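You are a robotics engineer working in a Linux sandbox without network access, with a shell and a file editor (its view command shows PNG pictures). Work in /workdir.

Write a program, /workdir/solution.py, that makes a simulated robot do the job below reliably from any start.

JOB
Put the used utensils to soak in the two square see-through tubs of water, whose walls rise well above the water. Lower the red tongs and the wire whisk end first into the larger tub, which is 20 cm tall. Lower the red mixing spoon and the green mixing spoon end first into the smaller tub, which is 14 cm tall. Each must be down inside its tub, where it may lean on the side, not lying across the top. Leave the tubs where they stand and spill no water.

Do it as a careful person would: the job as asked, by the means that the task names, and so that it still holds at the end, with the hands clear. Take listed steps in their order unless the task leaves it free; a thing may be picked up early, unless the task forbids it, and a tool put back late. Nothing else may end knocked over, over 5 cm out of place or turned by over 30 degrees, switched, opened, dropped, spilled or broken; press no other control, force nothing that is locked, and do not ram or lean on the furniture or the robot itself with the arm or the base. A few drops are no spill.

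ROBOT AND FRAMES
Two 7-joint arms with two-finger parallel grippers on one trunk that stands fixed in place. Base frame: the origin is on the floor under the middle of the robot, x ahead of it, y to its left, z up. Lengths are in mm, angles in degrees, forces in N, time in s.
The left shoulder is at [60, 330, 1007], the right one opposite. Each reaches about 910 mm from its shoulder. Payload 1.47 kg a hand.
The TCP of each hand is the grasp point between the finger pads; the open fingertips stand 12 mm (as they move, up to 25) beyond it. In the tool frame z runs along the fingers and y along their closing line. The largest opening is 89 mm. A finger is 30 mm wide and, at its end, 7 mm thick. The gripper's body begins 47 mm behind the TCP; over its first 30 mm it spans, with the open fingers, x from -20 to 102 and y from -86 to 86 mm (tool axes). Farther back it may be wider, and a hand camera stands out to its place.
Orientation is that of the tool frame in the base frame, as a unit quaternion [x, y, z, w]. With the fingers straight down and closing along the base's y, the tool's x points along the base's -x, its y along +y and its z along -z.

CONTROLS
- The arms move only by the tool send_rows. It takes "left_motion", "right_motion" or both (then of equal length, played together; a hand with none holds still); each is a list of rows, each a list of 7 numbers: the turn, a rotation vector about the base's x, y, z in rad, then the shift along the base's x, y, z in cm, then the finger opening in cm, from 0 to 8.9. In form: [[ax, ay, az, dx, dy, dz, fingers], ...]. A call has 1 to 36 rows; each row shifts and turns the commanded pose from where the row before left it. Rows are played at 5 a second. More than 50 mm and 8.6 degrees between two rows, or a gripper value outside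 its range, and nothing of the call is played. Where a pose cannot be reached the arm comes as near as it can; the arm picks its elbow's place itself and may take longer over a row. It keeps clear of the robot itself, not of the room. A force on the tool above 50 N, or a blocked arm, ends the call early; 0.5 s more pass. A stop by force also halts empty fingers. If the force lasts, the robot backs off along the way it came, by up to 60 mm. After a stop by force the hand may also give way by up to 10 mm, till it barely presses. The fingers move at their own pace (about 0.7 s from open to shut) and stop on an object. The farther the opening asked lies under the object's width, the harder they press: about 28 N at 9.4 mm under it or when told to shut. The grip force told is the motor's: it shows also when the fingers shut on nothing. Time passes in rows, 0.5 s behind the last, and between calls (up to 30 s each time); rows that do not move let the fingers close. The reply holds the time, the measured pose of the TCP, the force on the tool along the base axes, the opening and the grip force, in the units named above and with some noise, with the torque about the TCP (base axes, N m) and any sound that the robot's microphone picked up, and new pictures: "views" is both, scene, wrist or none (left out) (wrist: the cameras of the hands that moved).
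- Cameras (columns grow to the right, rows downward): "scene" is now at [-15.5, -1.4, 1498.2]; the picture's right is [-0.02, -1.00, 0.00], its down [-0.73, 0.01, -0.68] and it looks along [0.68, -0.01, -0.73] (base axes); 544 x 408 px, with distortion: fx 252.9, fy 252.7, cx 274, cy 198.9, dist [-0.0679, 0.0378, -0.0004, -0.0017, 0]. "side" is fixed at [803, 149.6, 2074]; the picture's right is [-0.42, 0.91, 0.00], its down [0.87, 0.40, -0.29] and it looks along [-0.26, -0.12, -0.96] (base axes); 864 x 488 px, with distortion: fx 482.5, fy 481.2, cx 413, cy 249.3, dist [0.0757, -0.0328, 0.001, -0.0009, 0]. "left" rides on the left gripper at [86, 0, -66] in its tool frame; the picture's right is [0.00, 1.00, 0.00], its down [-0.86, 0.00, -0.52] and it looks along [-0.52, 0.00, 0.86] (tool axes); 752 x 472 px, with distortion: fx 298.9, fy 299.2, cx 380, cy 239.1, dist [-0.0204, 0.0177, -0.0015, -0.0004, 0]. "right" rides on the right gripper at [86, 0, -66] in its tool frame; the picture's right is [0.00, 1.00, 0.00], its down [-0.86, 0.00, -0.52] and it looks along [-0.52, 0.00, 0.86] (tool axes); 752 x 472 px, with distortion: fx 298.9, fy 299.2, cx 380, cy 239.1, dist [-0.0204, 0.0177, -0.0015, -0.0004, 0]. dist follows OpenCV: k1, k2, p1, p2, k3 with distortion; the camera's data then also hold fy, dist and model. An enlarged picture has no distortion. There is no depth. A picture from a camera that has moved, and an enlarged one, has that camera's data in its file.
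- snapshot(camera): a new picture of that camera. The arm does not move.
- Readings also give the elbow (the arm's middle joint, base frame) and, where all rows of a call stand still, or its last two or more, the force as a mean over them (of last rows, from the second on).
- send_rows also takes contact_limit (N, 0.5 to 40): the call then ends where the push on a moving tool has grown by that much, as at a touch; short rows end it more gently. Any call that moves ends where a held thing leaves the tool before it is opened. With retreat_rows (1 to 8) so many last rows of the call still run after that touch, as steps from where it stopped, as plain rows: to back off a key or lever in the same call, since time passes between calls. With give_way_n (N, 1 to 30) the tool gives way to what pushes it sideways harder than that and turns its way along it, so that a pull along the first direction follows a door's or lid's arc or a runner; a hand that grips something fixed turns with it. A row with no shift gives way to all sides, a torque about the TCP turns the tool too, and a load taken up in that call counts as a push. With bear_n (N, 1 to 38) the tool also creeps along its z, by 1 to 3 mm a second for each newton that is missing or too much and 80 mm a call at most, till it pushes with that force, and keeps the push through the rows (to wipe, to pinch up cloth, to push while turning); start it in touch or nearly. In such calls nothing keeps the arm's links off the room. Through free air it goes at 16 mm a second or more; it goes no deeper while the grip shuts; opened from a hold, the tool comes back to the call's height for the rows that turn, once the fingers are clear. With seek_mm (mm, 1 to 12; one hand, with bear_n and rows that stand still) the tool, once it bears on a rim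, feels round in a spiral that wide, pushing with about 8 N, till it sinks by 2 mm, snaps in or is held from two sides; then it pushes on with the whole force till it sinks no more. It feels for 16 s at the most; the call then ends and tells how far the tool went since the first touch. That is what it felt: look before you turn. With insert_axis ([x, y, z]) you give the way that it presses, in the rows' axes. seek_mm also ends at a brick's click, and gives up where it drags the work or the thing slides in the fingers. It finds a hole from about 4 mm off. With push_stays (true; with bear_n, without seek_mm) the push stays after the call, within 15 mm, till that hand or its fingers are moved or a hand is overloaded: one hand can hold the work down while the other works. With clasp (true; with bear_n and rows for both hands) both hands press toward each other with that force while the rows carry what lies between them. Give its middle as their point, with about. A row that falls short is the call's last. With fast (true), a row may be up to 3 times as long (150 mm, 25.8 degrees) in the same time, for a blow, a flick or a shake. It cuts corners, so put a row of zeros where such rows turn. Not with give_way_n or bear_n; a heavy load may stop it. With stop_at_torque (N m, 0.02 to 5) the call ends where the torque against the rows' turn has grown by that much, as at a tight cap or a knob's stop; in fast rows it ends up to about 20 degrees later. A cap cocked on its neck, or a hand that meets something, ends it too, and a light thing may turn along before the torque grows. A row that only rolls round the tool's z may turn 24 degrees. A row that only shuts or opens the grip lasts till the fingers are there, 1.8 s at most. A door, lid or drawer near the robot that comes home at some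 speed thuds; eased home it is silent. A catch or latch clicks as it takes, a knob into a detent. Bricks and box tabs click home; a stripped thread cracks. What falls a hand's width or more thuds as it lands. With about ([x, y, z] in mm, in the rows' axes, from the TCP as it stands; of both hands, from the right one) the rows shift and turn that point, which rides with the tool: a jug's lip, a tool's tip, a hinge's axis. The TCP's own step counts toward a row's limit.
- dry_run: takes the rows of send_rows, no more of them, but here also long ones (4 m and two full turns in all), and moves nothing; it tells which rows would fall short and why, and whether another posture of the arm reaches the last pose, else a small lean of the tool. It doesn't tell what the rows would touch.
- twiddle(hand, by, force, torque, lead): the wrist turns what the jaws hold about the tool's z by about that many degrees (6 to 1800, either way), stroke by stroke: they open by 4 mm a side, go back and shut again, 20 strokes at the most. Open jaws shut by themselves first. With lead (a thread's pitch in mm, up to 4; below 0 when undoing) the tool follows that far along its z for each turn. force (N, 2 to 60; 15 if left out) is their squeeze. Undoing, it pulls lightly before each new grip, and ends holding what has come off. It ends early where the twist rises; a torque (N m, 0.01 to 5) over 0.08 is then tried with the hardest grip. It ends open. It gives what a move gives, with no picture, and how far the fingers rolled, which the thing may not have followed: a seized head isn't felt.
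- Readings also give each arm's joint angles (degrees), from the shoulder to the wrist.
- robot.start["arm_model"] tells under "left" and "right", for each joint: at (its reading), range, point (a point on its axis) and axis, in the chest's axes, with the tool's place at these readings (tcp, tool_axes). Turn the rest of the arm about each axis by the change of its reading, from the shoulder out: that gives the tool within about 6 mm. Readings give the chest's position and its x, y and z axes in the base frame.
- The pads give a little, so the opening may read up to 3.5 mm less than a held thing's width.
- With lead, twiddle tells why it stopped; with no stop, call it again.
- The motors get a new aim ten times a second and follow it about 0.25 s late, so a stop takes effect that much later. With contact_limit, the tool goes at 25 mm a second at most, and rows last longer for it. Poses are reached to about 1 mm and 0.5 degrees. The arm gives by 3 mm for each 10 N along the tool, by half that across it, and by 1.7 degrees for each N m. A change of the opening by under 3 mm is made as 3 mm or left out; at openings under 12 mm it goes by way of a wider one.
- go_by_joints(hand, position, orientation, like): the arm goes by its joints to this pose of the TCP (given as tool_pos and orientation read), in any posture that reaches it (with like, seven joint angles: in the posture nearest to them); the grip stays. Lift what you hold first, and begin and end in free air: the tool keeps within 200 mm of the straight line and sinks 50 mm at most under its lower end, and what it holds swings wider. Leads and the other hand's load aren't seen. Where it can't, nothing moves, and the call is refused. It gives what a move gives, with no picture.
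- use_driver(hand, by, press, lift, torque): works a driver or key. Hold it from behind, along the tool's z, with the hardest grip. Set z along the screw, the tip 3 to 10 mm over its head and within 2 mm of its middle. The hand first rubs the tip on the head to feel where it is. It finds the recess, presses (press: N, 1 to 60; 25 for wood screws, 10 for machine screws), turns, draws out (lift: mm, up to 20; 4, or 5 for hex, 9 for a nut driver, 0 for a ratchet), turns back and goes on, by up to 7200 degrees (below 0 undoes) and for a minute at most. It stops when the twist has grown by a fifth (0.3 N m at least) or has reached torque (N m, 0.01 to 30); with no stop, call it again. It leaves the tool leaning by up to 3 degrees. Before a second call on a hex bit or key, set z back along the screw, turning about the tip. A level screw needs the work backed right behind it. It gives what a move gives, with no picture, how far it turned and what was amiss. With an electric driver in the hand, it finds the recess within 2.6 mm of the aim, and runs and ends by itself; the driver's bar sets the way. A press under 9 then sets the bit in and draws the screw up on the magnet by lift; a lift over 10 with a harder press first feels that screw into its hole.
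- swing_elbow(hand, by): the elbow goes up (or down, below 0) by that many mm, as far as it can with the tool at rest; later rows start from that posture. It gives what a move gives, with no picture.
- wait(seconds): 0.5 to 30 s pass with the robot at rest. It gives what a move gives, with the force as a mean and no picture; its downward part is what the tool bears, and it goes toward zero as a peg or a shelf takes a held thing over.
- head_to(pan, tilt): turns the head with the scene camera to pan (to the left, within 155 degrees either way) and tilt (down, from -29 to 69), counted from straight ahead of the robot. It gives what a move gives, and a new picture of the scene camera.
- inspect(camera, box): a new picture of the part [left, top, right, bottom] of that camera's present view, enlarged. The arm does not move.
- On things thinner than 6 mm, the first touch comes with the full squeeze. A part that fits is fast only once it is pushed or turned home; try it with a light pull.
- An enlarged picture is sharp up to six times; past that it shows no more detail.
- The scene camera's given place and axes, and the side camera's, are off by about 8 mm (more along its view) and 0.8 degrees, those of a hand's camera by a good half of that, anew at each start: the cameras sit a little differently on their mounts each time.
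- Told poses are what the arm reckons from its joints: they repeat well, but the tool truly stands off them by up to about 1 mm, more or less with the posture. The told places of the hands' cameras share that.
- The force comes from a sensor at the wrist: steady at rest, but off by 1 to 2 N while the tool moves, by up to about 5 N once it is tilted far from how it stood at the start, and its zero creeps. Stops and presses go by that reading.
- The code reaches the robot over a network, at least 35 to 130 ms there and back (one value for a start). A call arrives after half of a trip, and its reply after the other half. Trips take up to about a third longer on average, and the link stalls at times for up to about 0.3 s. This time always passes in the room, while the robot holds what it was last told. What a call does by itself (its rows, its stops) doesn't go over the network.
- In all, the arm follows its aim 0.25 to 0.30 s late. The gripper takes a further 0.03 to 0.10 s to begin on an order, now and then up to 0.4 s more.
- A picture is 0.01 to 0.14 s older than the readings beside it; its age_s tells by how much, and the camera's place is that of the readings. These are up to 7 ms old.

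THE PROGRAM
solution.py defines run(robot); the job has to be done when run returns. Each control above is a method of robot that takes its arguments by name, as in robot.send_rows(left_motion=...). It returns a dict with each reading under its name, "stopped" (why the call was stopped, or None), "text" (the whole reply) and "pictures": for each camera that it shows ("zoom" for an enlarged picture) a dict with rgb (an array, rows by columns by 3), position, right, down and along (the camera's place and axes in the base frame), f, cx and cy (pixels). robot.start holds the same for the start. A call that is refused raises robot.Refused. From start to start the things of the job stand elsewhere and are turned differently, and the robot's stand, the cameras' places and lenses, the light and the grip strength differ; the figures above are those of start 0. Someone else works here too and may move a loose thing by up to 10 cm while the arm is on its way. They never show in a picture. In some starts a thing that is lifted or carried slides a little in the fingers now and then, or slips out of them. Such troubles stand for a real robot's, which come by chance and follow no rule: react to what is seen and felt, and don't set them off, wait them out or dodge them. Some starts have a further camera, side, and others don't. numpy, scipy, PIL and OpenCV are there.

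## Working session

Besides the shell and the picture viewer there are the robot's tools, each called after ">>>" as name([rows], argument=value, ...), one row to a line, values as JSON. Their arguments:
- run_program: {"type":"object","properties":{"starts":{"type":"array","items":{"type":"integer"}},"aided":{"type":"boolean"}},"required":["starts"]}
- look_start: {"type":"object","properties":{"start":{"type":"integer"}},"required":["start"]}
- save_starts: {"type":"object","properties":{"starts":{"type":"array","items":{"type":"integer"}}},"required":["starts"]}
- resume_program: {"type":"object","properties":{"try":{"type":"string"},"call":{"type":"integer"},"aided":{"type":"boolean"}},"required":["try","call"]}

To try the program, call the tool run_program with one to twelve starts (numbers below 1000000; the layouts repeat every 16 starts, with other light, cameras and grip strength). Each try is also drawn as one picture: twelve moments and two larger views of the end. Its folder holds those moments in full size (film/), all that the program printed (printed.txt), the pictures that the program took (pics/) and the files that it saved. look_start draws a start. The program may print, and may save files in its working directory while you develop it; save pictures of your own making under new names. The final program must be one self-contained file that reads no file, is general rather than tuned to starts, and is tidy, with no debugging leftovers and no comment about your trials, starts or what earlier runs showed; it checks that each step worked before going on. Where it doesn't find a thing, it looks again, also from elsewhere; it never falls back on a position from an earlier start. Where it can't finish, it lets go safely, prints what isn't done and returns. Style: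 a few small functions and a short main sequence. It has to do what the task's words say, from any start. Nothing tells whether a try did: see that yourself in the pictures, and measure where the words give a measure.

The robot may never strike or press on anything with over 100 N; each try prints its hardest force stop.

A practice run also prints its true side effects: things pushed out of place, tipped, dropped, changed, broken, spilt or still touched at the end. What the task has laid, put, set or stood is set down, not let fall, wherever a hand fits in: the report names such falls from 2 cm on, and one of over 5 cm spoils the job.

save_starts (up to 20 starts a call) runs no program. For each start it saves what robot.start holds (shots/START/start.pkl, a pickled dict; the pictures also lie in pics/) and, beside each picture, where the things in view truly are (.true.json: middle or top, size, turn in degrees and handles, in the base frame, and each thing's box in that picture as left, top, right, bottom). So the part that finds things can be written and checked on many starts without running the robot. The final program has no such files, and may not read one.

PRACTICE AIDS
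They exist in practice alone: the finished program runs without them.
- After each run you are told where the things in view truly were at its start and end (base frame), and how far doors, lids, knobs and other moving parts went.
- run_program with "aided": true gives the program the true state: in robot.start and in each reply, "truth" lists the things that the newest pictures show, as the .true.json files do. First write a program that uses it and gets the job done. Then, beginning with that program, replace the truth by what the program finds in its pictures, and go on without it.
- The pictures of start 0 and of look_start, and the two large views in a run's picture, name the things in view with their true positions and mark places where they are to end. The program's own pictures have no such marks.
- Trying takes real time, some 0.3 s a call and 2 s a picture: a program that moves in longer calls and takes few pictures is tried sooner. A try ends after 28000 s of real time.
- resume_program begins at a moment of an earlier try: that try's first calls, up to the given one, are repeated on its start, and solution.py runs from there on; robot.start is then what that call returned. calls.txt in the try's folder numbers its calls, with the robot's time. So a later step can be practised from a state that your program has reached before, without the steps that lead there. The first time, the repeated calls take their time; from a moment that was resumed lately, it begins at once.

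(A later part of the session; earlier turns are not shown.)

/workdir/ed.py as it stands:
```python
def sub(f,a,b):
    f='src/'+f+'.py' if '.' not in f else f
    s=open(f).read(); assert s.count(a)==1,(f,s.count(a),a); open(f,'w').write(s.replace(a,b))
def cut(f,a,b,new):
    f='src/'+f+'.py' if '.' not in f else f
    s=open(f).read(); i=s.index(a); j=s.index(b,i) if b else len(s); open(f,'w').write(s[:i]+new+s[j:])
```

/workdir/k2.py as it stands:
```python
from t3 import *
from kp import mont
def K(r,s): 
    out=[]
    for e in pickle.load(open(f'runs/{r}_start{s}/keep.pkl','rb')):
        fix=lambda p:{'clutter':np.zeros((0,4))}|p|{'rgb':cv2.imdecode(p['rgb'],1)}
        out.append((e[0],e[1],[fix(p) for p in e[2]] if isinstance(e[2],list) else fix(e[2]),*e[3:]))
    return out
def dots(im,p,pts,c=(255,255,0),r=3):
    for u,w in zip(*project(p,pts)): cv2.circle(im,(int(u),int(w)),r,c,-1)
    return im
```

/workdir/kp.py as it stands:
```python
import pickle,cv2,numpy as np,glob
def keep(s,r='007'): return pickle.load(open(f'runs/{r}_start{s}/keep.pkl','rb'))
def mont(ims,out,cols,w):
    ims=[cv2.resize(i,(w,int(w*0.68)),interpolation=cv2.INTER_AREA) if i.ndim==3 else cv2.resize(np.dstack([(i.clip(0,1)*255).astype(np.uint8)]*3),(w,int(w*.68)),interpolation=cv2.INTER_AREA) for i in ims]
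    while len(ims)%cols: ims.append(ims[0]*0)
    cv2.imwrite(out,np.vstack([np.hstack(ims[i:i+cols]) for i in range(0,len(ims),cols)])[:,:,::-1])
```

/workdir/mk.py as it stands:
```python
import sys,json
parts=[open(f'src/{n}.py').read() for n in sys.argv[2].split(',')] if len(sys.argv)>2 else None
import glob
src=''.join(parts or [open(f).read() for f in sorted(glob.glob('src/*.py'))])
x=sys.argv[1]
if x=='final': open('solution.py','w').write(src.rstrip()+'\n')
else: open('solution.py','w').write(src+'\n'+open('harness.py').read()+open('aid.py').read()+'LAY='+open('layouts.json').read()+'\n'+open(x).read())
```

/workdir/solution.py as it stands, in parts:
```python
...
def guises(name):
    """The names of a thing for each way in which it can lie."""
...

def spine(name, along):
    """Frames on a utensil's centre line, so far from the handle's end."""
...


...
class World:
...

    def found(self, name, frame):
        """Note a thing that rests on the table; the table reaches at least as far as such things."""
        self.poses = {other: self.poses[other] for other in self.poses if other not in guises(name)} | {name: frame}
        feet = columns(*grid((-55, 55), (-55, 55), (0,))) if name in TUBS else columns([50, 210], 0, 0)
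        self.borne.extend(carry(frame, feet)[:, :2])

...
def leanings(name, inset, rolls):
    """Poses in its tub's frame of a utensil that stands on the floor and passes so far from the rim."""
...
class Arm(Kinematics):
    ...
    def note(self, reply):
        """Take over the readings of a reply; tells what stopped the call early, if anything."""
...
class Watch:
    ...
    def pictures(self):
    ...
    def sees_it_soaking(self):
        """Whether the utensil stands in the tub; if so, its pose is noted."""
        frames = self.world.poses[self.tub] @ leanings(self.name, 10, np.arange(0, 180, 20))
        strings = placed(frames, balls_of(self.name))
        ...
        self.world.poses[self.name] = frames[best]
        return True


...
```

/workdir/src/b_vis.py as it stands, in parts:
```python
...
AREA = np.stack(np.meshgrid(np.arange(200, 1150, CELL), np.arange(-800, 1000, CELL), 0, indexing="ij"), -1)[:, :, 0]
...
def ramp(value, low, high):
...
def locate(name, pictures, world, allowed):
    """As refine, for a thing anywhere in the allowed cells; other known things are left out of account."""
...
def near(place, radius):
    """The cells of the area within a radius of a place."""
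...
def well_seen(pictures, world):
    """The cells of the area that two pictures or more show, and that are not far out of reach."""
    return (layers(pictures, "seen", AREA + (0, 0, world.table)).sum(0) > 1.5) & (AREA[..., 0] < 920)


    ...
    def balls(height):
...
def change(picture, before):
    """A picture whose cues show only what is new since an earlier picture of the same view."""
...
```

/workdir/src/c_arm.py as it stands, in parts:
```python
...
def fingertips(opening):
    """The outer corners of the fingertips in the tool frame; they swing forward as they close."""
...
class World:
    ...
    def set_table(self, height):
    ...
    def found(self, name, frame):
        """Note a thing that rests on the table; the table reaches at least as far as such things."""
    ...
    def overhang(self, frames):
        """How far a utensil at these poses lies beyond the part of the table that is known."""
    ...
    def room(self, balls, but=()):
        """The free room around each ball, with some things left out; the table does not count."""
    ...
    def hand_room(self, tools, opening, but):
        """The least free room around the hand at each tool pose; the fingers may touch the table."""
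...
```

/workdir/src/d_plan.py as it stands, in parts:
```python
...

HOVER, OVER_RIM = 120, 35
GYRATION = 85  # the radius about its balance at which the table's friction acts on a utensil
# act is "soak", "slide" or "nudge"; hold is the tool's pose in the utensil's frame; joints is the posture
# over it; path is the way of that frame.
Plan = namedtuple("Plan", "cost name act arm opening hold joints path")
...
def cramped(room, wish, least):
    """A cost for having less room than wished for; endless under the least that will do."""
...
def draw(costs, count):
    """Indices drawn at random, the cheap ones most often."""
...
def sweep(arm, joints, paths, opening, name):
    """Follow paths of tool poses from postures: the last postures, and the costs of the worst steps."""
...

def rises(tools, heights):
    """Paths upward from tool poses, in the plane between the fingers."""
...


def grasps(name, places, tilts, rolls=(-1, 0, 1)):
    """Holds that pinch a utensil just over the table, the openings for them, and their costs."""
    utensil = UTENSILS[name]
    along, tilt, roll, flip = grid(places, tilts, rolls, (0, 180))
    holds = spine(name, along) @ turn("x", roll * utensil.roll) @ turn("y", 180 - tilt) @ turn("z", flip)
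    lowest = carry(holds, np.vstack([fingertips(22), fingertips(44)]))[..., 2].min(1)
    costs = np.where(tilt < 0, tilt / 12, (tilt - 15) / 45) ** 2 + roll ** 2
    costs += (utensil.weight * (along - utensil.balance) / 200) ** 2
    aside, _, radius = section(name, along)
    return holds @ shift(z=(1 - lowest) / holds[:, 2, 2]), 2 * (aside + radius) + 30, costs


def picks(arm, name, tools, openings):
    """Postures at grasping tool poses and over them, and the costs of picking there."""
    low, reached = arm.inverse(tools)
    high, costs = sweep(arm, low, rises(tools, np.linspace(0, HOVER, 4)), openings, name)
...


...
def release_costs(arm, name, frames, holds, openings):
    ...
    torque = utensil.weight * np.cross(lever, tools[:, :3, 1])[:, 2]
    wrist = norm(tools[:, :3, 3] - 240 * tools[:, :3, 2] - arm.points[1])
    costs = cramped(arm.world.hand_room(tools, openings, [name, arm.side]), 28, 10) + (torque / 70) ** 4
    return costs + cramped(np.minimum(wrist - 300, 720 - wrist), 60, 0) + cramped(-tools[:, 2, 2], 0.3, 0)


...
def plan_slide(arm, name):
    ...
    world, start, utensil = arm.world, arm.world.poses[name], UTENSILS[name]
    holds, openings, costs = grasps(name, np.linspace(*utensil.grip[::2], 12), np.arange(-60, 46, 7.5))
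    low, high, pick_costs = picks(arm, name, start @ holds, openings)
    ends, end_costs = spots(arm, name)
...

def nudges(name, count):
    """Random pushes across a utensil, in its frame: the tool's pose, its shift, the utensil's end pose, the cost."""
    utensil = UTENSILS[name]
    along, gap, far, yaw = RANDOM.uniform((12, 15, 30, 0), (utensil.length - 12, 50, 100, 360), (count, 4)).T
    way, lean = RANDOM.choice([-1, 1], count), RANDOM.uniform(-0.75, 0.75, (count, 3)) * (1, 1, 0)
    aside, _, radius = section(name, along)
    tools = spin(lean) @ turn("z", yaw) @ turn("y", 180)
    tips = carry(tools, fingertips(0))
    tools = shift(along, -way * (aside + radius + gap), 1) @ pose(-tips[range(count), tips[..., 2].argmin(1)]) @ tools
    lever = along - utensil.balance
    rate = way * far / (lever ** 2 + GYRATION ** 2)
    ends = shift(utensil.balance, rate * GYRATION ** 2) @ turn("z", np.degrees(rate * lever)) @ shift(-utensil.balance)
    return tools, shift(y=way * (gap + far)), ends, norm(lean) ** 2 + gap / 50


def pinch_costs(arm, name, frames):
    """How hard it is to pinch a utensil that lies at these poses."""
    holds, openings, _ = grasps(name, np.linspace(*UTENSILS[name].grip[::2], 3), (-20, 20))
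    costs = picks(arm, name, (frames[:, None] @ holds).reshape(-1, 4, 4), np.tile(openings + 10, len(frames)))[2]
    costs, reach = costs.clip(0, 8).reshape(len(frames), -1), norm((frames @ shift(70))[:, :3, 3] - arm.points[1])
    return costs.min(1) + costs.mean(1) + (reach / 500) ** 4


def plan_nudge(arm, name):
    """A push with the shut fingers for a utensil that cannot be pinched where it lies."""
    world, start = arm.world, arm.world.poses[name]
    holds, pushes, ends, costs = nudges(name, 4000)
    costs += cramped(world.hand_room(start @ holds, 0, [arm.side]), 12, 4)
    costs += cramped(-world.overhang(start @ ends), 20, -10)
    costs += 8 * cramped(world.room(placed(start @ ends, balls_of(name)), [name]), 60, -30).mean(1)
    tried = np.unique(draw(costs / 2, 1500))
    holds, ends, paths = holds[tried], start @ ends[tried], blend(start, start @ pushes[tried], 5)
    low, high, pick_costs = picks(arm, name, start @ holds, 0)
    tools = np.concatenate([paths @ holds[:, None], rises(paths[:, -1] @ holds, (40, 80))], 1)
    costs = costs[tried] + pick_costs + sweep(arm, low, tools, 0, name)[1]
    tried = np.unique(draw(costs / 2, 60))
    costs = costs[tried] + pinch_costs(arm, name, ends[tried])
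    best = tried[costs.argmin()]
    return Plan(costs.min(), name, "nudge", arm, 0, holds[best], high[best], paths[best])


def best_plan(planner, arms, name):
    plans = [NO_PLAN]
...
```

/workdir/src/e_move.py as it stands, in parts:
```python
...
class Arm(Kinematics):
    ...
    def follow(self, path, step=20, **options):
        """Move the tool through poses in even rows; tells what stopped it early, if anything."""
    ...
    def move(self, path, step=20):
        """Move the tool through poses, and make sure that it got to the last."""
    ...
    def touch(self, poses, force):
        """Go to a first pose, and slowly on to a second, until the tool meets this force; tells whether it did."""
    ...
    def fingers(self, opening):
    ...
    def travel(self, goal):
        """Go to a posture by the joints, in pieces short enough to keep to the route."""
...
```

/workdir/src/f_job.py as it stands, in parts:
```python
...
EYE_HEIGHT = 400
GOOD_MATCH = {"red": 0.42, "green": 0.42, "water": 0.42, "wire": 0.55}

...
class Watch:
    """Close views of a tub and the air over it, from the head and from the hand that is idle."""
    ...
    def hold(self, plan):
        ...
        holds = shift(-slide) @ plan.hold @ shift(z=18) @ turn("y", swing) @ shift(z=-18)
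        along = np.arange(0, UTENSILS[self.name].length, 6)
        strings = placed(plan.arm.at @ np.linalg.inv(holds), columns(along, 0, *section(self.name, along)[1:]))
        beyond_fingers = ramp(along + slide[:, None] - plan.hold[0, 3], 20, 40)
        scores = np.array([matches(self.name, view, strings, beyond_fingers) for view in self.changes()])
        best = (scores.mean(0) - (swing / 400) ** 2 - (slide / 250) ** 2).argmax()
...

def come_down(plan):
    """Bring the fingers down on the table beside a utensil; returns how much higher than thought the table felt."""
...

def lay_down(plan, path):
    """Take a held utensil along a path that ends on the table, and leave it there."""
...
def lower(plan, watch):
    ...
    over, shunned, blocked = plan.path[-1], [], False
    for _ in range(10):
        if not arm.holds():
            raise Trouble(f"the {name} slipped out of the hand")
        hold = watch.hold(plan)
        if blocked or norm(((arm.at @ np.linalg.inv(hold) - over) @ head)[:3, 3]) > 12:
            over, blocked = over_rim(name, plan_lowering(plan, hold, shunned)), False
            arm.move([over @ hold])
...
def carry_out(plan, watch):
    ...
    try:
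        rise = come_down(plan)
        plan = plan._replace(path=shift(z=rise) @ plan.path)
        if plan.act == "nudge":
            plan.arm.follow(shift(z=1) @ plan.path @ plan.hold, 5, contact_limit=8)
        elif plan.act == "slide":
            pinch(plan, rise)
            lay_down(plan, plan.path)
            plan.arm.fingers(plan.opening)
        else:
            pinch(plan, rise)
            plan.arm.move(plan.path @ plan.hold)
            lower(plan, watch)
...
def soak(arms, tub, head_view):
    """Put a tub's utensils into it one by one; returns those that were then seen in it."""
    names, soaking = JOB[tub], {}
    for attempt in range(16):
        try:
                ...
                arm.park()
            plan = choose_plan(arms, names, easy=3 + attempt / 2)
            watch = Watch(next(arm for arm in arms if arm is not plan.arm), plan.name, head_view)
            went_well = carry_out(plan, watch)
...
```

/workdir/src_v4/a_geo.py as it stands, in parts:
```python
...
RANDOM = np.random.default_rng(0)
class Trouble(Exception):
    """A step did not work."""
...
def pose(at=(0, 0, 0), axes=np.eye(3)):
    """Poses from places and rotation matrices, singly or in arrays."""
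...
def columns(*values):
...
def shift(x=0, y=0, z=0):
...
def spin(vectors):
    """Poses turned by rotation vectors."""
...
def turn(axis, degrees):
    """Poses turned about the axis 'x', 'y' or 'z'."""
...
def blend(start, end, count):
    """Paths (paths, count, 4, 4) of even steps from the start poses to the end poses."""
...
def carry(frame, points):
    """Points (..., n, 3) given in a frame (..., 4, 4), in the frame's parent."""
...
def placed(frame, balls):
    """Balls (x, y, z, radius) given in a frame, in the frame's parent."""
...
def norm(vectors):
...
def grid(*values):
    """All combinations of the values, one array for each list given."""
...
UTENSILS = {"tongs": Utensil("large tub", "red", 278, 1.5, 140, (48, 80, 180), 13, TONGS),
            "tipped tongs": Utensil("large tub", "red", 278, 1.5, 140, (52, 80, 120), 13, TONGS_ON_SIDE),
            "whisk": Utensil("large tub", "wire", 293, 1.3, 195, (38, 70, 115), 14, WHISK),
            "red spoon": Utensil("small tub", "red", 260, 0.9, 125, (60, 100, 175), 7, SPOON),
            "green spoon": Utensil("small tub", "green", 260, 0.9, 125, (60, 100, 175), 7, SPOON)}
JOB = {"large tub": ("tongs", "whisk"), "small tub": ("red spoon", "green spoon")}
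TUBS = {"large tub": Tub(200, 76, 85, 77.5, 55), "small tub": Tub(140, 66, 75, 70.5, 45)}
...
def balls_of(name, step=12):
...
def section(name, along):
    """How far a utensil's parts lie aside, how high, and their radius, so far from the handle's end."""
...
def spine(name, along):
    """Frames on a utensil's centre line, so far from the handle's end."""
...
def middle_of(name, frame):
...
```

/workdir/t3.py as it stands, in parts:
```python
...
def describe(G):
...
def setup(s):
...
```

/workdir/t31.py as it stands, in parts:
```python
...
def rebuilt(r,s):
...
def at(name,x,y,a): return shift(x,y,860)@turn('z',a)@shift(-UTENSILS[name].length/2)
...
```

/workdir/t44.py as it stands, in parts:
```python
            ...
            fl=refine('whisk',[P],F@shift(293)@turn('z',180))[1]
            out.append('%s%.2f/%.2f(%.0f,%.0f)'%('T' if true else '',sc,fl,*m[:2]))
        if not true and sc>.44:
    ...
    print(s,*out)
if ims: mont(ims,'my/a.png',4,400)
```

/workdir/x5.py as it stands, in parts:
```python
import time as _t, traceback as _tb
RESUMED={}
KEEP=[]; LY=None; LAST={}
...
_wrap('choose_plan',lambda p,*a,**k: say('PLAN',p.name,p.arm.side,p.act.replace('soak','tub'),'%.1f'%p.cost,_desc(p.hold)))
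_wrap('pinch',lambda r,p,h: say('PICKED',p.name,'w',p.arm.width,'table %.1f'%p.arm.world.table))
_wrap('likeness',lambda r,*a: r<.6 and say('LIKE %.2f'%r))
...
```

```bash
cd /workdir && python3 - <<'E'
from ed import *
cut('d_plan','def grasps(','def picks(','''def grasps(name, places, tilts, rolls=(-1, 0, 1)):
    """Holds that pinch a utensil just over the table, the openings for them, and their costs."""
    utensil = UTENSILS[name]
    along, tilt, roll, flip = grid(places, tilts, rolls, (0, 180))
    holds = spine(name, along) @ turn("x", roll * utensil.roll) @ turn("y", 180 - tilt) @ turn("z", flip)
    lowest = carry(holds, np.vstack([fingertips(22), fingertips(44)]))[..., 2].min(1)
    sink = shift(z=(1 - lowest) / holds[:, 2, 2])
    bite = (carry(sink, fingertips(22)) @ turn("y", 2 * (flip > 0) * tilt - tilt)[:, 2, :3, None])[..., 0].max(1)
    costs = np.where(tilt < 0, tilt / 12, (tilt - 15) / 45) ** 2 + roll ** 2 + cramped(bite, 5, 2.5)
    costs += (utensil.weight * (along - utensil.balance) / 200) ** 2
    aside, _, radius = section(name, along)
    return holds @ sink, 2 * (aside + radius) + 30, costs


''')
# simpler form of the bite
cut('d_plan','    sink = shift(z=(1 - lowest)','def picks(','''    sink, slant = (1 - lowest) / holds[:, 2, 2], np.radians(np.abs(tilt))
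    bite = (sink + fingertips(22)[0, 2]) * np.cos(slant) + 15 * np.sin(slant)
    costs = np.where(tilt < 0, tilt / 12, (tilt - 15) / 45) ** 2 + roll ** 2 + cramped(bite, 5, 2.5)
    costs += (utensil.weight * (along - utensil.balance) / 200) ** 2
    aside, _, radius = section(name, along)
    return holds @ shift(z=sink), 2 * (aside + radius) + 30, costs


''')
sub('d_plan','''    holds, openings, costs = grasps(name, np.linspace(*utensil.grip[::2], 12), np.arange(-60, 46, 7.5))
''','''    holds, openings, costs = grasps(name, np.linspace(*utensil.grip[::2], 10), np.arange(-60, 46, 7.5), ALL_ROLLS)
''')
sub('d_plan','HOVER, OVER_RIM = 120, 35\n','HOVER, OVER_RIM = 120, 35\nALL_ROLLS = (-2.4, -1.8, -1, 0, 1, 1.8, 2.4)\n')
sub('d_plan','''    wrist = norm(tools[:, :3, 3] - 240 * tools[:, :3, 2] - arm.points[1])
    costs = cramped(arm.world.hand_room(tools, openings, [name, arm.side]), 28, 10) + (torque / 70) ** 4
    return costs + cramped(np.minimum(wrist - 300, 720 - wrist), 60, 0) + cramped(-tools[:, 2, 2], 0.3, 0)
''','''    costs = cramped(arm.world.hand_room(tools, openings, [name, arm.side]), 28, 10) + (torque / 70) ** 4
    return costs + reach_costs(arm, tools) + cramped(-tools[:, 2, 2], 0.3, 0)
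''')
sub('d_plan','def rises(','''def reach_costs(arm, tools):
    """Rough costs of reaching tool poses, by the wrist's distance from the shoulder."""
    wrist = norm(tools[:, :3, 3] - 240 * tools[:, :3, 2] - arm.points[1])
    return cramped(np.minimum(wrist - 300, 720 - wrist), 60, 0)


def rises(''')
cut('d_plan','def nudges(','def best_plan(','''def nudges(name, count):
    """Random pushes across a utensil, in its frame: the tool's pose, its shift, the utensil's end pose, the cost."""
    utensil = UTENSILS[name]
    along, gap, far, yaw = RANDOM.uniform((12, 8, 30, 0), (utensil.length - 12, 50, 100, 360), (count, 4)).T
    way, lean = RANDOM.choice([-1, 1], count), RANDOM.uniform(-1, 1, (count, 3)) * (1, 1, 0)
    aside, height, radius = section(name, along)
    tools = spin(lean) @ turn("z", yaw) @ turn("y", 180)
    tips = carry(tools, fingertips(0))
    beside = shift(along, -way * (aside + radius + gap), RANDOM.uniform(2, 0.7 * height))
    tools = beside @ pose(-tips[range(count), tips[..., 2].argmin(1)]) @ tools
    lever = along - utensil.balance
    rate = way * far / (lever ** 2 + GYRATION ** 2)
    ends = shift(utensil.balance, rate * GYRATION ** 2) @ turn("z", np.degrees(rate * lever)) @ shift(-utensil.balance)
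    return tools, shift(y=way * (gap + far)), ends, norm(lean) ** 2 + gap / 50


def remoteness(arm, name, frames):
    """A cost for a utensil's distance from an arm's shoulder."""
    return (norm((frames @ shift(UTENSILS[name].balance))[..., :3, 3] - arm.points[1]) / 500) ** 4


def pinch_costs(arm, name, frames):
    """How hard it is to pinch a utensil that lies at these poses."""
    holds, openings, _ = grasps(name, np.linspace(*UTENSILS[name].grip[::2], 3), (-20, 20))
    costs = picks(arm, name, (frames[:, None] @ holds).reshape(-1, 4, 4), np.tile(openings + 10, len(frames)))[2]
    costs = costs.clip(0, 8).reshape(len(frames), -1)
    return costs.min(1) + costs.mean(1) + remoteness(arm, name, frames)


def plan_nudge(arm, name):
    """A push with the shut fingers that makes a utensil easier to pinch."""
    world, start = arm.world, arm.world.poses[name]
    holds, pushes, ends, costs = nudges(name, 100000)
    costs += reach_costs(arm, start @ holds) + remoteness(arm, name, start @ ends)
    tried = np.unique(draw((costs + cramped(-world.overhang(start @ ends), 20, -10)) / 2, 10000))
    holds, pushes, ends, costs = holds[tried], pushes[tried], start @ ends[tried], costs[tried]
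    costs += cramped(world.hand_room(start @ holds, 0, [arm.side]), 12, 4)
    costs += 8 * cramped(world.room(placed(ends, balls_of(name)), [name]), 60, -30).mean(1)
    tried = np.unique(draw(costs / 2, 1500))
    holds, ends, paths = holds[tried], ends[tried], blend(start, start @ pushes[tried], 5)
    low, high, pick_costs = picks(arm, name, start @ holds, 0)
    tools = np.concatenate([paths @ holds[:, None], rises(paths[:, -1] @ holds, (40, 80))], 1)
    costs = costs[tried] + pick_costs + sweep(arm, low, tools, 0, name)[1]
    tried = np.unique(draw(costs / 2, 60))
    after = pinch_costs(arm, name, ends[tried])
    costs = np.where(after < pinch_costs(arm, name, start[None]) - 0.2, costs[tried] + after, np.inf)
    best = tried[costs.argmin()]
    return Plan(costs.min(), name, "nudge", arm, 0, holds[best], high[best], paths[best])


''')
cut('f_job','def come_down(plan):','def lay_down(','''def come_down(plan, depth):
    """Bring the fingers down beside a utensil, at most so far past their aim; tells whether they touched."""
    arm, tool = plan.arm, plan.arm.world.poses[plan.name] @ plan.hold
    arm.fingers(plan.opening)
    arm.travel(plan.joints)
    arm.move(rises(tool, [70]))
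    return arm.touch(rises(tool, (arm.world.table_doubt + 5, -depth)), 3)


def nudge(plan):
    """Push a utensil aside with the shut fingers."""
    arm = plan.arm
    come_down(plan, 0)
    rise = (arm.at - arm.world.poses[plan.name] @ plan.hold)[2, 3]
    if rise > arm.world.table_doubt:
        raise Trouble(f"the fingers did not come down beside the {plan.name}")
    arm.follow(shift(z=rise) @ plan.path @ plan.hold, 5, contact_limit=8)


def pinch(plan):
    """Feel for the table beside a utensil and shut the fingers on it; returns the plan for the height felt."""
    arm, name, world = plan.arm, plan.name, plan.arm.world
    touched = come_down(plan, world.table_doubt + 5)
    rise = carry(arm.at, fingertips(arm.width))[:, 2].min() - world.table
    if not touched or rise > world.table_doubt:
        raise Trouble(f"the fingers did not come down on the table beside the {name}")
    arm.move([shift(z=rise) @ world.poses[name] @ plan.hold])
    if name not in world.doubted and not sees_handle(arm, name):
        world.doubted.add(name)
        raise Trouble(f"the handle of the {name} is not where it was")
    arm.fingers(0)
    if not arm.holds():
        raise Trouble(f"the fingers missed the {name}")
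    world.set_table(world.table + rise)
    world.table_doubt = 7
    return plan._replace(path=shift(z=rise) @ plan.path)


''')
sub('f_job','''        rise = come_down(plan)
        plan = plan._replace(path=shift(z=rise) @ plan.path)
        if plan.act == "nudge":
            plan.arm.follow(shift(z=1) @ plan.path @ plan.hold, 5, contact_limit=8)
        elif plan.act == "slide":
            pinch(plan, rise)
            lay_down(plan, plan.path)
            plan.arm.fingers(plan.opening)
        else:
            pinch(plan, rise)
''','''        if plan.act == "nudge":
            nudge(plan)
        elif plan.act == "slide":
            plan = pinch(plan)
            lay_down(plan, plan.path)
            plan.arm.fingers(plan.opening)
        else:
            plan = pinch(plan)
''')
sub('f_job','''    names, soaking = JOB[tub], {}
    for attempt in range(16):''','''    names, soaking, slides = JOB[tub], {}, 0
    for _ in range(20):''')
sub('f_job','''easy=3 + attempt / 2)
''','''easy=3 + slides / 2)
            slides = 0 if plan.act == "soak" else slides + 1
''')
sub('f_job','''    for _ in range(10):
        if not arm.holds():
            raise Trouble(f"the {name} slipped out of the hand")
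        hold = watch.hold(plan)
        if blocked or norm(((arm.at @ np.linalg.inv(hold) - over) @ head)[:3, 3]) > 12:
''','''    for tries in range(10):
        if not arm.holds():
            raise Trouble(f"the {name} slipped out of the hand")
        hold = watch.hold(plan)
        if blocked or norm(((arm.at @ np.linalg.inv(hold) - over) @ head)[:3, 3]) > min(12 + 5 * tries, 22):
''')
E
sed -i "s/_wrap('pinch',lambda r,p,h:/_wrap('pinch',lambda r,p:/" x5.py
cat > t47.py <<'E'
from t31 import *
from t33 import show
for r,s,x,y,a in (('020',128,870,351,-93),('020',128,894,350,-84),('020',131,928,454,-99),('020',131,949,450,-89),('014',102,860,350,83),('020',128,880,400,90),('020',131,900,300,-70),('020',131,900,500,100)):
    w,arms=rebuilt(r,s); w.found('whisk',at('whisk',x,y,a)); w.poses.pop('tongs'); print(s,x,y,a,'room %.0f'%w.room(placed(w.poses['whisk'],balls_of('whisk')),['whisk']).min(),end=' '); show(w,arms,['whisk'])
E
python3 t47.py
```

```text
128 870 351 -93 room -6 whisk slide left 4.3 margin 4 s 47 t -7 r 25 front [ 50. -10.  36.] [  16. -190.   -6.] 17s
128 894 350 -84 room -27 whisk nudge left 25.7 margin -5 s 40 t -3 r 46 back  [41. 27. 34.] [ -0. -96.   0.] 5s
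131 928 454 -99 room -13 whisk nudge left 37.5 margin -5 s289 t-22 r 50 front [296.  37.  39.] [  0. -53.   0.] 6s
131 949 450 -89 room -29 there is no way to take the whisk
102 860 350 83 room 13 whisk slide left 2.9 margin 4 s 89 t  7 r-25 front [87.  9. 36.] [ 21. 232.  -6.] 21s
128 880 400 90 room -21 whisk nudge left 24.6 margin -5 s 11 t -7 r-51 front [ 14. -23.  36.] [ 0. 87.  0.] 21s
131 900 300 -70 room -17 whisk slide left 3.0 margin 4 s114 t 23 r 25 back  [106.  -9.  38.] [  50. -145.   -6.] 15s
131 900 500 100 room 14 whisk slide left 4.9 margin 4 s107 t -7 r-34 back  [110.  13.  38.] [ -5. 200.  -6.] 15s
```

```bash
cd /workdir && python3 - <<'E'
from ed import *
sub('f_job','''        along = np.arange(0, UTENSILS[self.name].length, 6)
        strings = placed(plan.arm.at @ np.linalg.inv(holds), columns(along, 0, *section(self.name, along)[1:]))
        beyond_fingers = ramp(along + slide[:, None] - plan.hold[0, 3], 20, 40)
''','''        squeezed = balls_of(self.name, 6) * (1, 0, 1, 1)
        strings = placed(plan.arm.at @ np.linalg.inv(holds), squeezed)
        beyond_fingers = ramp(squeezed[:, 0] + slide[:, None] - plan.hold[0, 3], 20, 40)
''')
E
cat > t48.py <<'E'
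from k2 import *
class O: pass
for r,s in [('020',x) for x in (122,120,121,124,127,130)]+[('015',101),('017',101),('018',101)]:
    try: KK=K(r,s)
    except FileNotFoundError: continue
    out=[]
    for e in KK:
        if e[0]!='hold': continue
        _,name,P,at_,hold,h,tub,T=e
        W=O(); W.name=name; W.changes=lambda:[change(P[0],P[2]),change(P[1],P[3])]
        p=O(); p.hold=hold; p.arm=O(); p.arm.at=at_
        S=[]; m0=matches
        def matches(*a): r_=m0(*a); S.append(r_.max()); return r_
        def d(h):
            if h is None: return 'X'
            D=np.linalg.inv(hold)@h; return '%.0f,%.0f'%(np.degrees(np.arctan2(D[0,2],D[2,2])),(hold@shift(z=18)-h@shift(z=18))[0,3])
        import t3; t3.matches=matches
        try: h2=Watch.hold(W,p)
        except Trouble: h2=None
        t3.matches=matches=m0
        out.append('%s %s>%s [%.0f %.0f]'%(name[:3],d(h),d(h2),*np.array(S)*100))
    print(s,' | '.join(out),flush=True)
E
python3 t48.py
```

```text
122 tip X>X [2 13] | ton 0,0>0,0 [45 47] | whi -6,0>-6,0 [52 55] | whi -6,0>-6,0 [48 51] | red -6,0>-6,0 [47 62] | red -6,0>-6,0 [48 63] | gre -2,0>2,0 [20 45]
120 ton -0,0>-0,0 [43 48] | whi -2,0>0,0 [60 44] | red 0,0>0,0 [54 58] | gre 4,0>4,0 [29 52] | gre -2,0>-2,0 [40 37] | gre 2,0>0,0 [39 48] | gre -2,0>-2,0 [41 35] | gre 2,0>0,0 [39 49] | gre -2,0>-2,0 [41 35] | gre 2,0>0,0 [39 49] | gre -2,0>-2,0 [41 35] | gre 2,0>0,0 [39 49]
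121 ton -0,0>-0,0 [51 49] | whi -4,0>-2,0 [64 45] | whi -4,0>-4,0 [64 52] | red -4,0>-4,0 [43 53] | red -4,0>-4,0 [54 53] | red 8,0>8,0 [53 52] | red 8,0>8,0 [39 51] | gre 0,0>-4,0 [34 36]
124 ton -0,0>-0,0 [-7 50] | whi 0,0>0,5 [51 60] | red -2,15>-2,20 [40 36] | red 2,0>-2,10 [49 36] | red 4,0>-0,5 [48 34] | gre -2,0>-2,0 [27 52]
127 ton 0,0>0,0 [47 48] | whi -4,0>-4,0 [57 54] | whi -2,0>-2,0 [57 54] | whi -2,0>-4,0 [53 49] | whi -2,0>-4,0 [59 57] | red -0,0>-0,0 [28 51] | gre -2,0>-2,0 [45 51]
130 ton -0,0>-0,0 [46 44] | whi -0,5>-0,15 [48 61] | red 2,0>2,0 [60 21] | gre 2,0>2,0 [58 40] | gre 8,0>6,0 [52 40] | gre 6,0>6,0 [51 28]
101 ton -0,0>-0,0 [31 45] | ton -0,0>-0,0 [31 45] | ton -2,0>-2,0 [34 45] | ton -2,0>-2,0 [33 44] | ton -4,0>-4,0 [32 42]
```

```bash
cd /workdir && cat > t49.py <<'E'
from k2 import *
e=[e for e in K('020',122) if e[0]=='hold'][0]
_,name,P,at_,hold,h,tub,T=e
print([ {k:v for k,v in t.items() if k!='box'} for t in T if t['name']=='tongs'], describe(hold))
F=at_@np.linalg.inv(hold); print(F*[100,100,100,1])
ims=[]
for a,b in ((0,2),(1,3)):
    im=P[a]['rgb'].copy(); dots(im,P[a],placed(F,balls_of(name))[:,:3],r=3); ims+=[im,change(P[a],P[b])['cues']['red']]
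mont(ims,'my/a.png',2,700)
E
python3 t49.py
```

```text
[{'name': 'tongs', 'centre': [453.0, 47.0, 1224.0], 'size': [269.0, 45.0, 30.0], 'yaw': 139.0, 'tilt': 96, 'foot_top_z': [1088.0, 1361.0], 'handles': [[441.0, 42.0, 1257.0]]}] s 55 t 20 r  0 front
[[  21.   16.  -97.  448.]
 [  13.  -98.  -13.   30.]
 [ -97.  -10.  -22. 1384.]
 [   0.    0.    0.    1.]]
```

View /workdir/my/a.png

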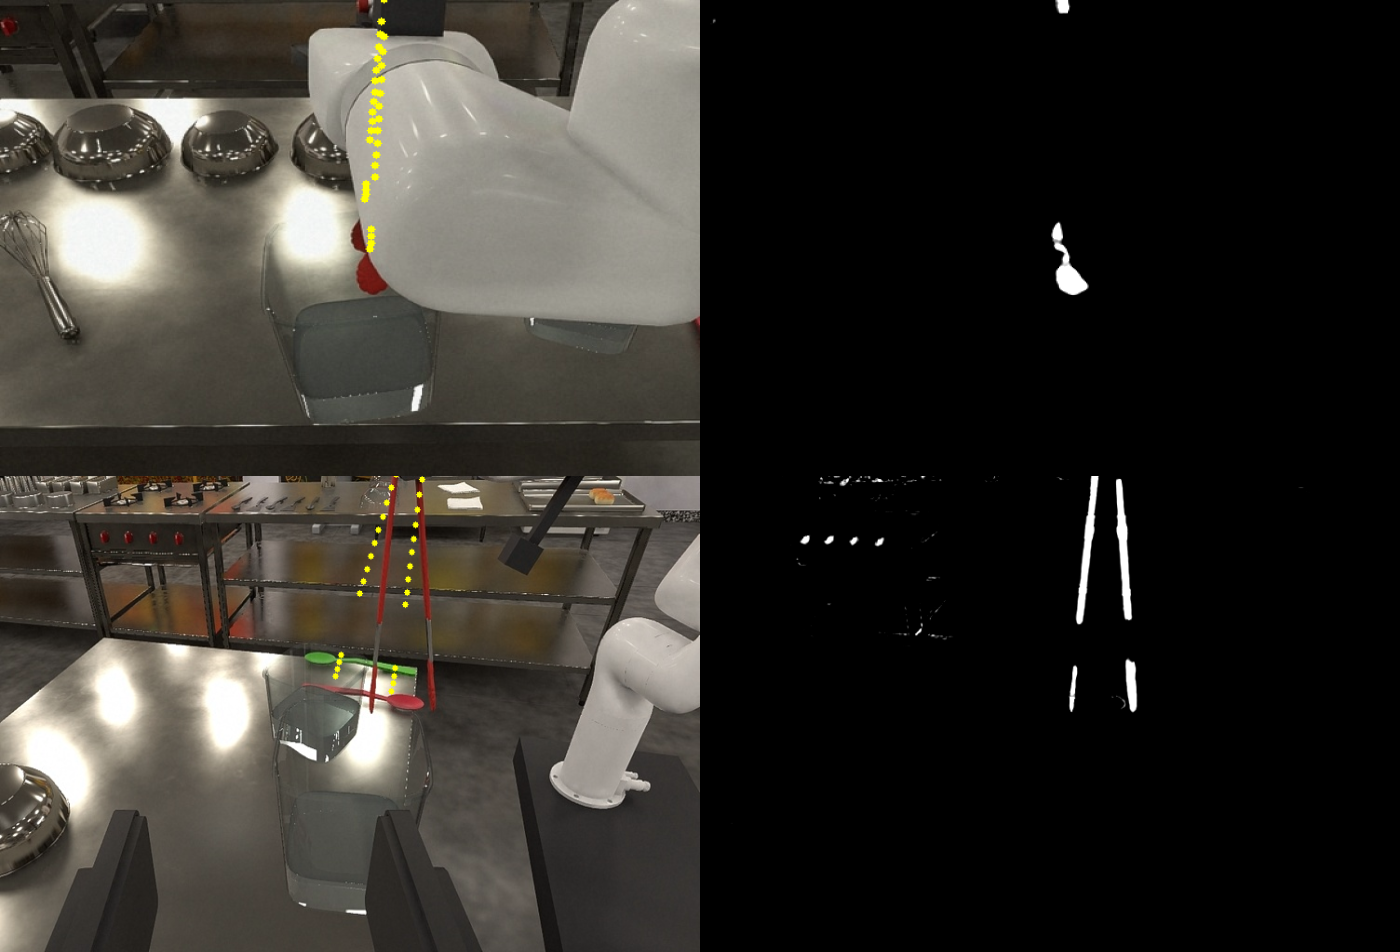

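```bash
cd /workdir && python3 - <<'E'
from ed import *
sub('f_job','''        squeezed = balls_of(self.name, 6) * (1, 0, 1, 1)
        strings = placed(plan.arm.at @ np.linalg.inv(holds), squeezed)
        beyond_fingers = ramp(squeezed[:, 0] + slide[:, None] - plan.hold[0, 3], 20, 40)
''','''        balls = held_shape(self.name)
        strings = placed(plan.arm.at @ np.linalg.inv(holds), balls)
        beyond_fingers = ramp(balls[:, 0] + slide[:, None] - plan.hold[0, 3], 20, 40)
''')
sub('a_geo','def spine(','''def held_shape(name):
    """Balls along a utensil in the hand: one line, but for the two thin arms of tongs held by their edges."""
    if name == "tipped tongs":
        return balls_of(name, step=6) * (1, 1, 1, 0.4)
    along = np.arange(0, UTENSILS[name].length, 6)
    return columns(along, 0, *section(name, along)[1:])


def spine(''')
cut('f_job','''        frames = self.world.poses[self.tub] @ leanings(self.name, 10''','''        return True
''','''        name = guises(self.name)[0]
        frames = self.world.poses[self.tub] @ leanings(name, 10, np.arange(0, 180, 20))
        strings = placed(frames, balls_of(name))
        scores = np.array([matches(name, change(*pair), strings) for pair in zip(self.pictures(), self.before)])
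        best = scores.sum(0).argmax()
        if scores[:, best].mean() < 0.1:
            return False
        self.world.note(name, frames[best])
''')
sub('c_arm','''    def found(self, name, frame):
        """Note a thing that rests on the table; the table reaches at least as far as such things."""
        self.poses = {other: self.poses[other] for other in self.poses if other not in guises(name)} | {name: frame}
''','''    def note(self, name, frame):
        self.poses = {other: self.poses[other] for other in self.poses if other not in guises(name)} | {name: frame}

    def found(self, name, frame):
        """Note a thing that rests on the table; the table reaches at least as far as such things."""
        self.note(name, frame)
''')
E
python3 t48.py 2>&1 | head -2; python3 mk.py x5.py && sed -i 's/^RESUMED={}/RESUMED={"large tub":("whisk",),"small tub":()}/' solution.py; grep -n -E '^(96|9[0-9]) ' runs/020_start128/calls.txt | tail -4; grep -nE 'PLAN whisk left nudge' -B8 runs/020_start131/dbg.txt | head -20 | cut -c1-150
```

```text
122 tip X>-14,0 [3 30] | ton 0,0>0,0 [40 42] | whi -6,0>-6,0 [52 54] | whi -6,0>-6,0 [50 49] | red -6,0>-6,0 [44 60] | red -6,0>-6,0 [45 60] | gre -2,0>2,0 [19 42]
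120 ton -0,0>-0,0 [38 43] | whi -2,0>-2,0 [58 45] | red 0,0>0,0 [52 55] | gre 4,0>4,0 [26 50] | gre -2,0>-2,0 [38 34] | gre 2,0>2,0 [36 47] | gre -2,0>-2,0 [39 32] | gre 2,0>2,0 [36 47] | gre -2,0>-2,0 [39 32] | gre 2,0>2,0 [36 47] | gre -2,0>-2,0 [39 32] | gre 2,0>2,0 [36 47]
96:96 199.3 s go_by_joints
97:97 201.3 s go_by_joints
98:98 201.4 s snapshot
99:99 204.0 s go_by_joints
404-#333 snapshot {'camera': 'left'}
405-    LOCATE whisk 1 score 0.69 shown 1.00 err 260 16 -25
406-#334 go_by_joints right t=607.5 p=[448.7, -477.9, 1301.2] F=[0.1, 0.3, -1.0] T=[0.1, -0.03, -0.06] w=88.9/0.1 q=[-47, 6, -10, 90, 81, 128, -104] d
407-#335 go_by_joints left t=610.4 p=[495.8, 141.9, 1172.4] F=[-0.1, 1.1, 1.1] T=[-0.07, 0.04, -0.03] w=50.7/0.1 q=[18, -20, -1, 114, 19, 60, -39] dq=
408-#336 snapshot {'camera': 'left'}
409-#337 go_by_joints left t=612.9 p=[509.6, 289.0, 1184.2] F=[-0.6, 1.2, 1.2] T=[0.03, -0.04, 0.05] w=50.7/0.1 q=[-18, -7, -1, 102, 49, 94, -72] dq=1
410-#338 go_by_joints left t=614.5 p=[448.5, 477.7, 1301.2] F=[-0.3, 1.6, 2.6] T=[0.35, 0.11, -0.01] w=50.7/0.1 q=[-53, 6, -3, 90, 80, 127, -104] dq=3
411-#339 go_by_joints right t=615.5 p=[448.7, -478.1, 1301.2] F=[0.4, 0.1, -0.8] T=[0.07, -0.02, -0.03] w=88.9/0.1 q=[-47, 6, -10, 90, 81, 128, -104] 
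412:    PLAN whisk left nudge 32.2 s240 t-15 r34 front
--
501-    LOCATE whisk 1 score 0.44 shown 1.00 err 89 423 -13
502-#416 go_by_joints right t=719.7 p=[448.9, -477.9, 1301.1] F=[0.2, 0.3, -0.7] T=[0.07, -0.02, -0.06] w=88.9/0.1 q=[-48, 6, -9, 90, 81, 128, -104] d
503-#417 go_by_joints left t=722.2 p=[677.8, 410.4, 1185.2] F=[0.8, 0.6, 1.1] T=[-0.04, 0.2, -0.05] w=0.0/19.9 q=[-14, 10, 2, 80, 15, 64, -33] dq=1
504-#418 go_by_joints left t=724.6 p=[484.8, 133.1, 1157.3] F=[0.5, 1.0, 1.2] T=[-0.06, 0.14, -0.09] w=0.0/19.7 q=[20, -22, -1, 119, 16, 56, -33] dq=1
505-#419 snapshot {'camera': 'left'}
506-#420 go_by_joints left t=726.3 p=[506.2, 282.4, 1171.9] F=[-0.2, 1.0, 1.7] T=[0.09, 0.0, 0.0] w=0.0/20.2 q=[-17, -8, -1, 104, 48, 92, -68] dq=0
507-#421 go_by_joints left t=727.9 p=[448.4, 477.9, 1301.1] F=[-0.1, 1.6, 2.4] T=[0.33, 0.11, -0.08] w=0.0/20.3 q=[-52, 6, -4, 90, 80, 127, -104] dq=4
508-#422 go_by_joints right t=728.9 p=[448.7, -478.1, 1301.3] F=[0.5, 0.2, -0.6] T=[0.05, -0.02, -0.02] w=88.9/0.1 q=[-48, 6, -9, 90, 81, 128, -104] d
509:    PLAN whisk left nudge 30.9 s269 t-25 r37 back
--
```

>>> resume_program(try="020_start128", call=96, aided=true)

```text
start 128: the program ran to its end; ended at 459 s after 142 calls; force stops 0; side effects: none; picture: runs/021_start128/film.png
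truly, at the start (base frame, mm): tongs middle [579.0, 345.0, 875.0], turned -99.0 degrees; whisk middle [818.0, 303.0, 888.0], turned -97.0 degrees; mixing spoon middle [614.0, -317.0, 869.0], turned 6.0 degrees; mixing spoon middle [506.0, -435.0, 868.0], turned 12.0 degrees; clear tub middle [516.0, 52.0, 960.0], turned -9.0 degrees
truly, at the end (base frame, mm): tongs middle [490.0, 78.0, 989.0], turned -17.0 degrees; whisk middle [498.0, 7.0, 1009.0], turned 76.0 degrees; mixing spoon middle [614.0, -317.0, 869.0], turned 6.0 degrees; mixing spoon middle [506.0, -435.0, 868.0], turned 12.0 degrees
All four utensils are soaking.
```

>>> resume_program(try="020_start131", call=339, aided=true)

```text
start 131: the program ran to its end; ended at 785 s after 130 calls; force stops 0; side effects: none; picture: runs/022_start131/film.png
truly, at the start (base frame, mm): tongs middle [811.0, 196.0, 875.0], turned 1.0 degrees; whisk middle [666.0, 436.0, 888.0], turned -74.0 degrees; mixing spoon middle [610.0, -290.0, 869.0], turned 0.0 degrees; tub top [863.0, -199.0, 864.0], turned 61.0 degrees; mixing spoon middle [635.0, -425.0, 869.0], turned -150.0 degrees
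truly, at the end (base frame, mm): tongs middle [593.0, 67.0, 999.0], turned 167.0 degrees; whisk middle [934.0, 450.0, 884.0], turned -104.0 degrees; mixing spoon middle [610.0, -290.0, 869.0], turned 0.0 degrees; tub top [863.0, -199.0, 864.0], turned 61.0 degrees; mixing spoon middle [635.0, -425.0, 869.0], turned -150.0 degrees
no whisk to be seen on the table
no whisk to be seen on the table
Not seen in their tubs: whisk
```

```bash
cd /workdir && ./s.sh 021; grep -v '^#' runs/022_start131/dbg.txt | cut -c1-110 | grep -E 'whisk|CALIB' | head -30; grep -A14 'PLAN whisk left slide' runs/021_start128/dbg.txt | cut -c1-170 | head -24
```

```text
128: | wh/l slide 4.0 | wh/l 1.8 SLIP17 F | wh/l 2.8 H-2 D+4 T | 486 
    CALIB 850 852.0
    LOCATE whisk 7 score 0.39 shown 1.00 [537. 857.]
    LOCATE whisk 1 score 0.38 shown 1.00 [547. 878.]
    LOCATE whisk 7 score 0.32 shown 1.00 [527. 992.]
    LOCATE whisk 1 score 0.12 shown 0.98 [ 536. 1004.]
    LOCATE whisk 7 score 0.38 shown 1.00 [444. 794.]
    LOCATE whisk 1 score 0.49 shown 1.00 [540. 854.]
    LOCATE whisk 7 score 0.32 shown 1.00 [446. 536.]
    LOCATE whisk 1 score 0.47 shown 1.00 [440. 508.]
    LOCATE whisk 7 score 0.34 shown 1.00 [532. 990.]
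    LOCATE whisk 1 score 0.29 shown 0.90 [537. 853.]
    LOCATE whisk 7 score 0.40 shown 1.00 [543. 827.]
    LOCATE whisk 1 score 0.48 shown 1.00 [656. 759.]
    LOCATE whisk 7 score 0.22 shown 1.00 [756. 769.]
    LOCATE whisk 1 score 0.46 shown 1.00 [746. 899.]
    PRINT no whisk to be seen on the table
    LOCATE whisk 1 score 0.40 shown 1.00 [545. 876.]
    LOCATE whisk 7 score 0.44 shown 1.00 [529. 939.]
    LOCATE whisk 1 score 0.37 shown 1.00 [547. 872.]
    LOCATE whisk 7 score 0.24 shown 1.00 [746. 845.]
    LOCATE whisk 1 score 0.44 shown 1.00 [754. 857.]
    LOCATE whisk 7 score 0.29 shown 1.00 [537. 824.]
    LOCATE whisk 1 score 0.40 shown 1.00 [545. 880.]
    LOCATE whisk 7 score 0.33 shown 1.00 [529. 942.]
    LOCATE whisk 1 score 0.41 shown 1.00 [546. 873.]
    LOCATE whisk 7 score 0.34 shown 1.00 [446. 812.]
    LOCATE whisk 1 score 0.51 shown 1.00 [434. 882.]
    LOCATE whisk 7 score 0.30 shown 1.00 [443. 679.]
    LOCATE whisk 1 score 0.53 shown 1.00 [436. 774.]
    PRINT no whisk to be seen on the table
    PLAN whisk left slide 4.0 s47 t-7 r25 back
#62 inspect {'camera': 'scene', 'box': [148, 111, 365, 274]}
#63 inspect {'camera': 'right', 'box': [147, 77, 514, 307]}
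#64 send_rows left t=308.6 p=[448.5, 477.6, 1301.0] F=[4.4, -0.9, -2.0] T=[-0.27, -0.04, -0.6] w=50.8/0.0 q=[-54, 6, -2, 90, 80, 127, -104]
#65 go_by_joints left t=311.4 p=[569.9, 493.7, 1141.8] F=[3.2, -0.3, -1.2] T=[-0.11, 0.23, -0.37] w=50.8/0.0 q=[-39, 18, -1, 80, 54, 102, -43] dq=1
#66 go_by_joints left t=313.4 p=[680.6, 509.2, 1031.4] F=[1.2, 0.0, -0.6] T=[-0.02, 0.14, -0.09] w=50.8/0.0 q=[-22, 30, -4, 69, 27, 77, 17] dq=0
#67 go_by_joints left t=315.3 p=[815.7, 453.8, 1004.9] F=[0.5, -0.1, -0.9] T=[0.03, 0.01, 0.0] w=50.8/0.1 q=[-6, 43, -5, 59, 2, 52, 78] dq=1
#68 send_rows left t=316.5 p=[836.4, 452.5, 960.2] F=[0.5, -0.1, -1.2] T=[0.04, -0.01, -0.01] w=50.8/0.1 q=[-6, 50, -5, 54, 2, 50, 78]
#69 send_rows left t=318.6 p=[850.8, 451.1, 928.1] F=[0.3, 0.0, -0.8] T=[0.02, -0.01, -0.01] w=50.8/0.1 q=[-6, 56, -5, 50, 2, 48, 79]
#70 send_rows left t=323.4 p=[868.4, 449.0, 895.1] F=[0.2, -0.2, -0.5] T=[0.04, 0.0, 0.0] w=50.8/0.2 q=[-6, 66, -5, 36, 2, 52, 80] STOP stopped in row 21 (left hand): the
#71 send_rows left t=324.3 p=[866.0, 449.5, 895.1] F=[0.4, -0.5, -1.0] T=[0.08, -0.02, 0.02] w=50.8/0.0 q=[-6, 65, -5, 38, 3, 51, 79]
#72 snapshot {'camera': 'left'}
#73 send_rows left t=326.0 p=[866.5, 450.1, 897.4] F=[0.1, 0.0, 1.7] T=[0.04, -0.1, -0.05] w=20.4/25.4 q=[-6, 65, -5, 38, 3, 51, 79]
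    PICKED whisk w 20.4 table 859.3
#74 send_rows left t=329.7 p=[714.1, 317.9, 905.0] F=[-0.1, 0.1, -0.8] T=[0.04, -0.1, 0.04] w=20.4/26.1 q=[26, 29, -25, 99, -10, 35, 125]
```

```bash
cd /workdir && python3 - <<'E'
from ed import *
sub('b_vis','(AREA[..., 0] < 920)','(AREA[..., 0] < 950)')
sub('f_job','"wire": 0.55}','"wire": 0.6}')
E
cat > t50.py <<'E'
from k2 import *
for r,s in [('019',x) for x in range(116,120)]+[('020',x) for x in range(120,132)]+[('022',131)]:
    w,arms=setup(s%16); P=K(r,s)[0][2]; true=dict(w.poses); w.poses.pop('whisk'); al=well_seen(P,w)
    F,sc,_=locate('whisk',P,w,al); m=middle_of('whisk',F); F2,sc2,_=locate('whisk',P,w,al&~near(m,150))
    o='%d whisk %.2f d%.0f next %.2f %s'%(s,sc,norm(m-middle_of('whisk',true['whisk'])),sc2,middle_of('whisk',F2)[:2])
    for t in TUBS:
        F,sc,_=locate(t,P,w,al); o+=' | %.2f d%.0f'%(sc,min(norm((F-true[u])[:2,3]) for u in TUBS))
    print(o,flush=True)
E
python3 t50.py
```

```text
116 whisk 0.72 d2 next 0.33 [607. 804.] | 0.43 d5 | 0.51 d5
117 whisk 0.69 d2 next 0.34 [626. 807.] | 0.45 d4 | 0.53 d2
118 whisk 0.67 d8 next 0.39 [815. 532.] | 0.40 d8 | 0.49 d7
119 whisk 0.76 d7 next 0.34 [598. 811.] | 0.46 d3 | 0.43 d10
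120 whisk 0.82 d1 next 0.50 [533. 995.] | 0.44 d4 | 0.54 d14
121 whisk 0.68 d5 next 0.33 [927.  66.] | 0.41 d4 | 0.40 d4
122 whisk 0.78 d2 next 0.42 [786. 630.] | 0.35 d2 | 0.46 d2
123 whisk 0.77 d5 next 0.29 [550. 799.] | 0.41 d7 | 0.54 d6
124 whisk 0.73 d2 next 0.39 [545. 882.] | 0.35 d4 | 0.35 d12
125 whisk 0.63 d10 next 0.47 [ 542. 1007.] | 0.35 d6 | 0.41 d14
126 whisk 0.83 d3 next 0.35 [615. 455.] | 0.38 d5 | 0.54 d4
127 whisk 0.70 d5 next 0.37 [398. 680.] | 0.50 d1 | 0.48 d5
128 whisk 0.82 d12 next 0.42 [795. 136.] | 0.35 d9 | 0.41 d10
129 whisk 0.78 d5 next 0.35 [516. 404.] | 0.41 d6 | 0.42 d12
130 whisk 0.75 d8 next 0.26 [651. 859.] | 0.32 d436 | 0.44 d8
131 whisk 0.77 d1 next 0.41 [540. 830.] | 0.35 d3 | 0.50 d7
131 whisk 0.35 d459 next 0.28 [943. 127.] | 0.38 d5 | 0.60 d4
```

```bash
cd /workdir && grep -E 'LOCATE (large|small)' runs/020_start130/dbg.txt | head -12; python3 mk.py x5.py && sed -i 's/^RESUMED={}/RESUMED={"large tub":("whisk",),"small tub":()}/' solution.py && cat >> solution.py <<'E'
_lp=likely_places
def likely_places(arms,name):
    if name=='whisk' and not LAST.get('hint'): LAST['hint']=1; yield np.array([930,450,860.])
    yield from _lp(arms,name)
E
```

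```text
    LOCATE large tub 7 score 0.27 shown 1.00 err -149 -406 2
    LOCATE small tub 7 score 0.36 shown 1.00 err -2 -5 1
    LOCATE small tub 7 score 0.36 shown 1.00 err -2 -5 1
    LOCATE large tub 7 score 0.27 shown 1.00 err -149 -406 2
    LOCATE large tub 1 score 0.17 shown 1.00 err -184 -351 2
    LOCATE large tub 7 score 0.37 shown 1.00 err -6 -1 -1
    LOCATE large tub 1 score 0.67 shown 1.00 err -4 1 -0
    LOCATE small tub 1 score 0.36 shown 1.00 err -215 117 22
    LOCATE small tub 1 score 0.77 shown 1.00 err -1 -4 1
    LOCATE large tub 1 score 0.43 shown 1.00 err 223 -115 -21
```

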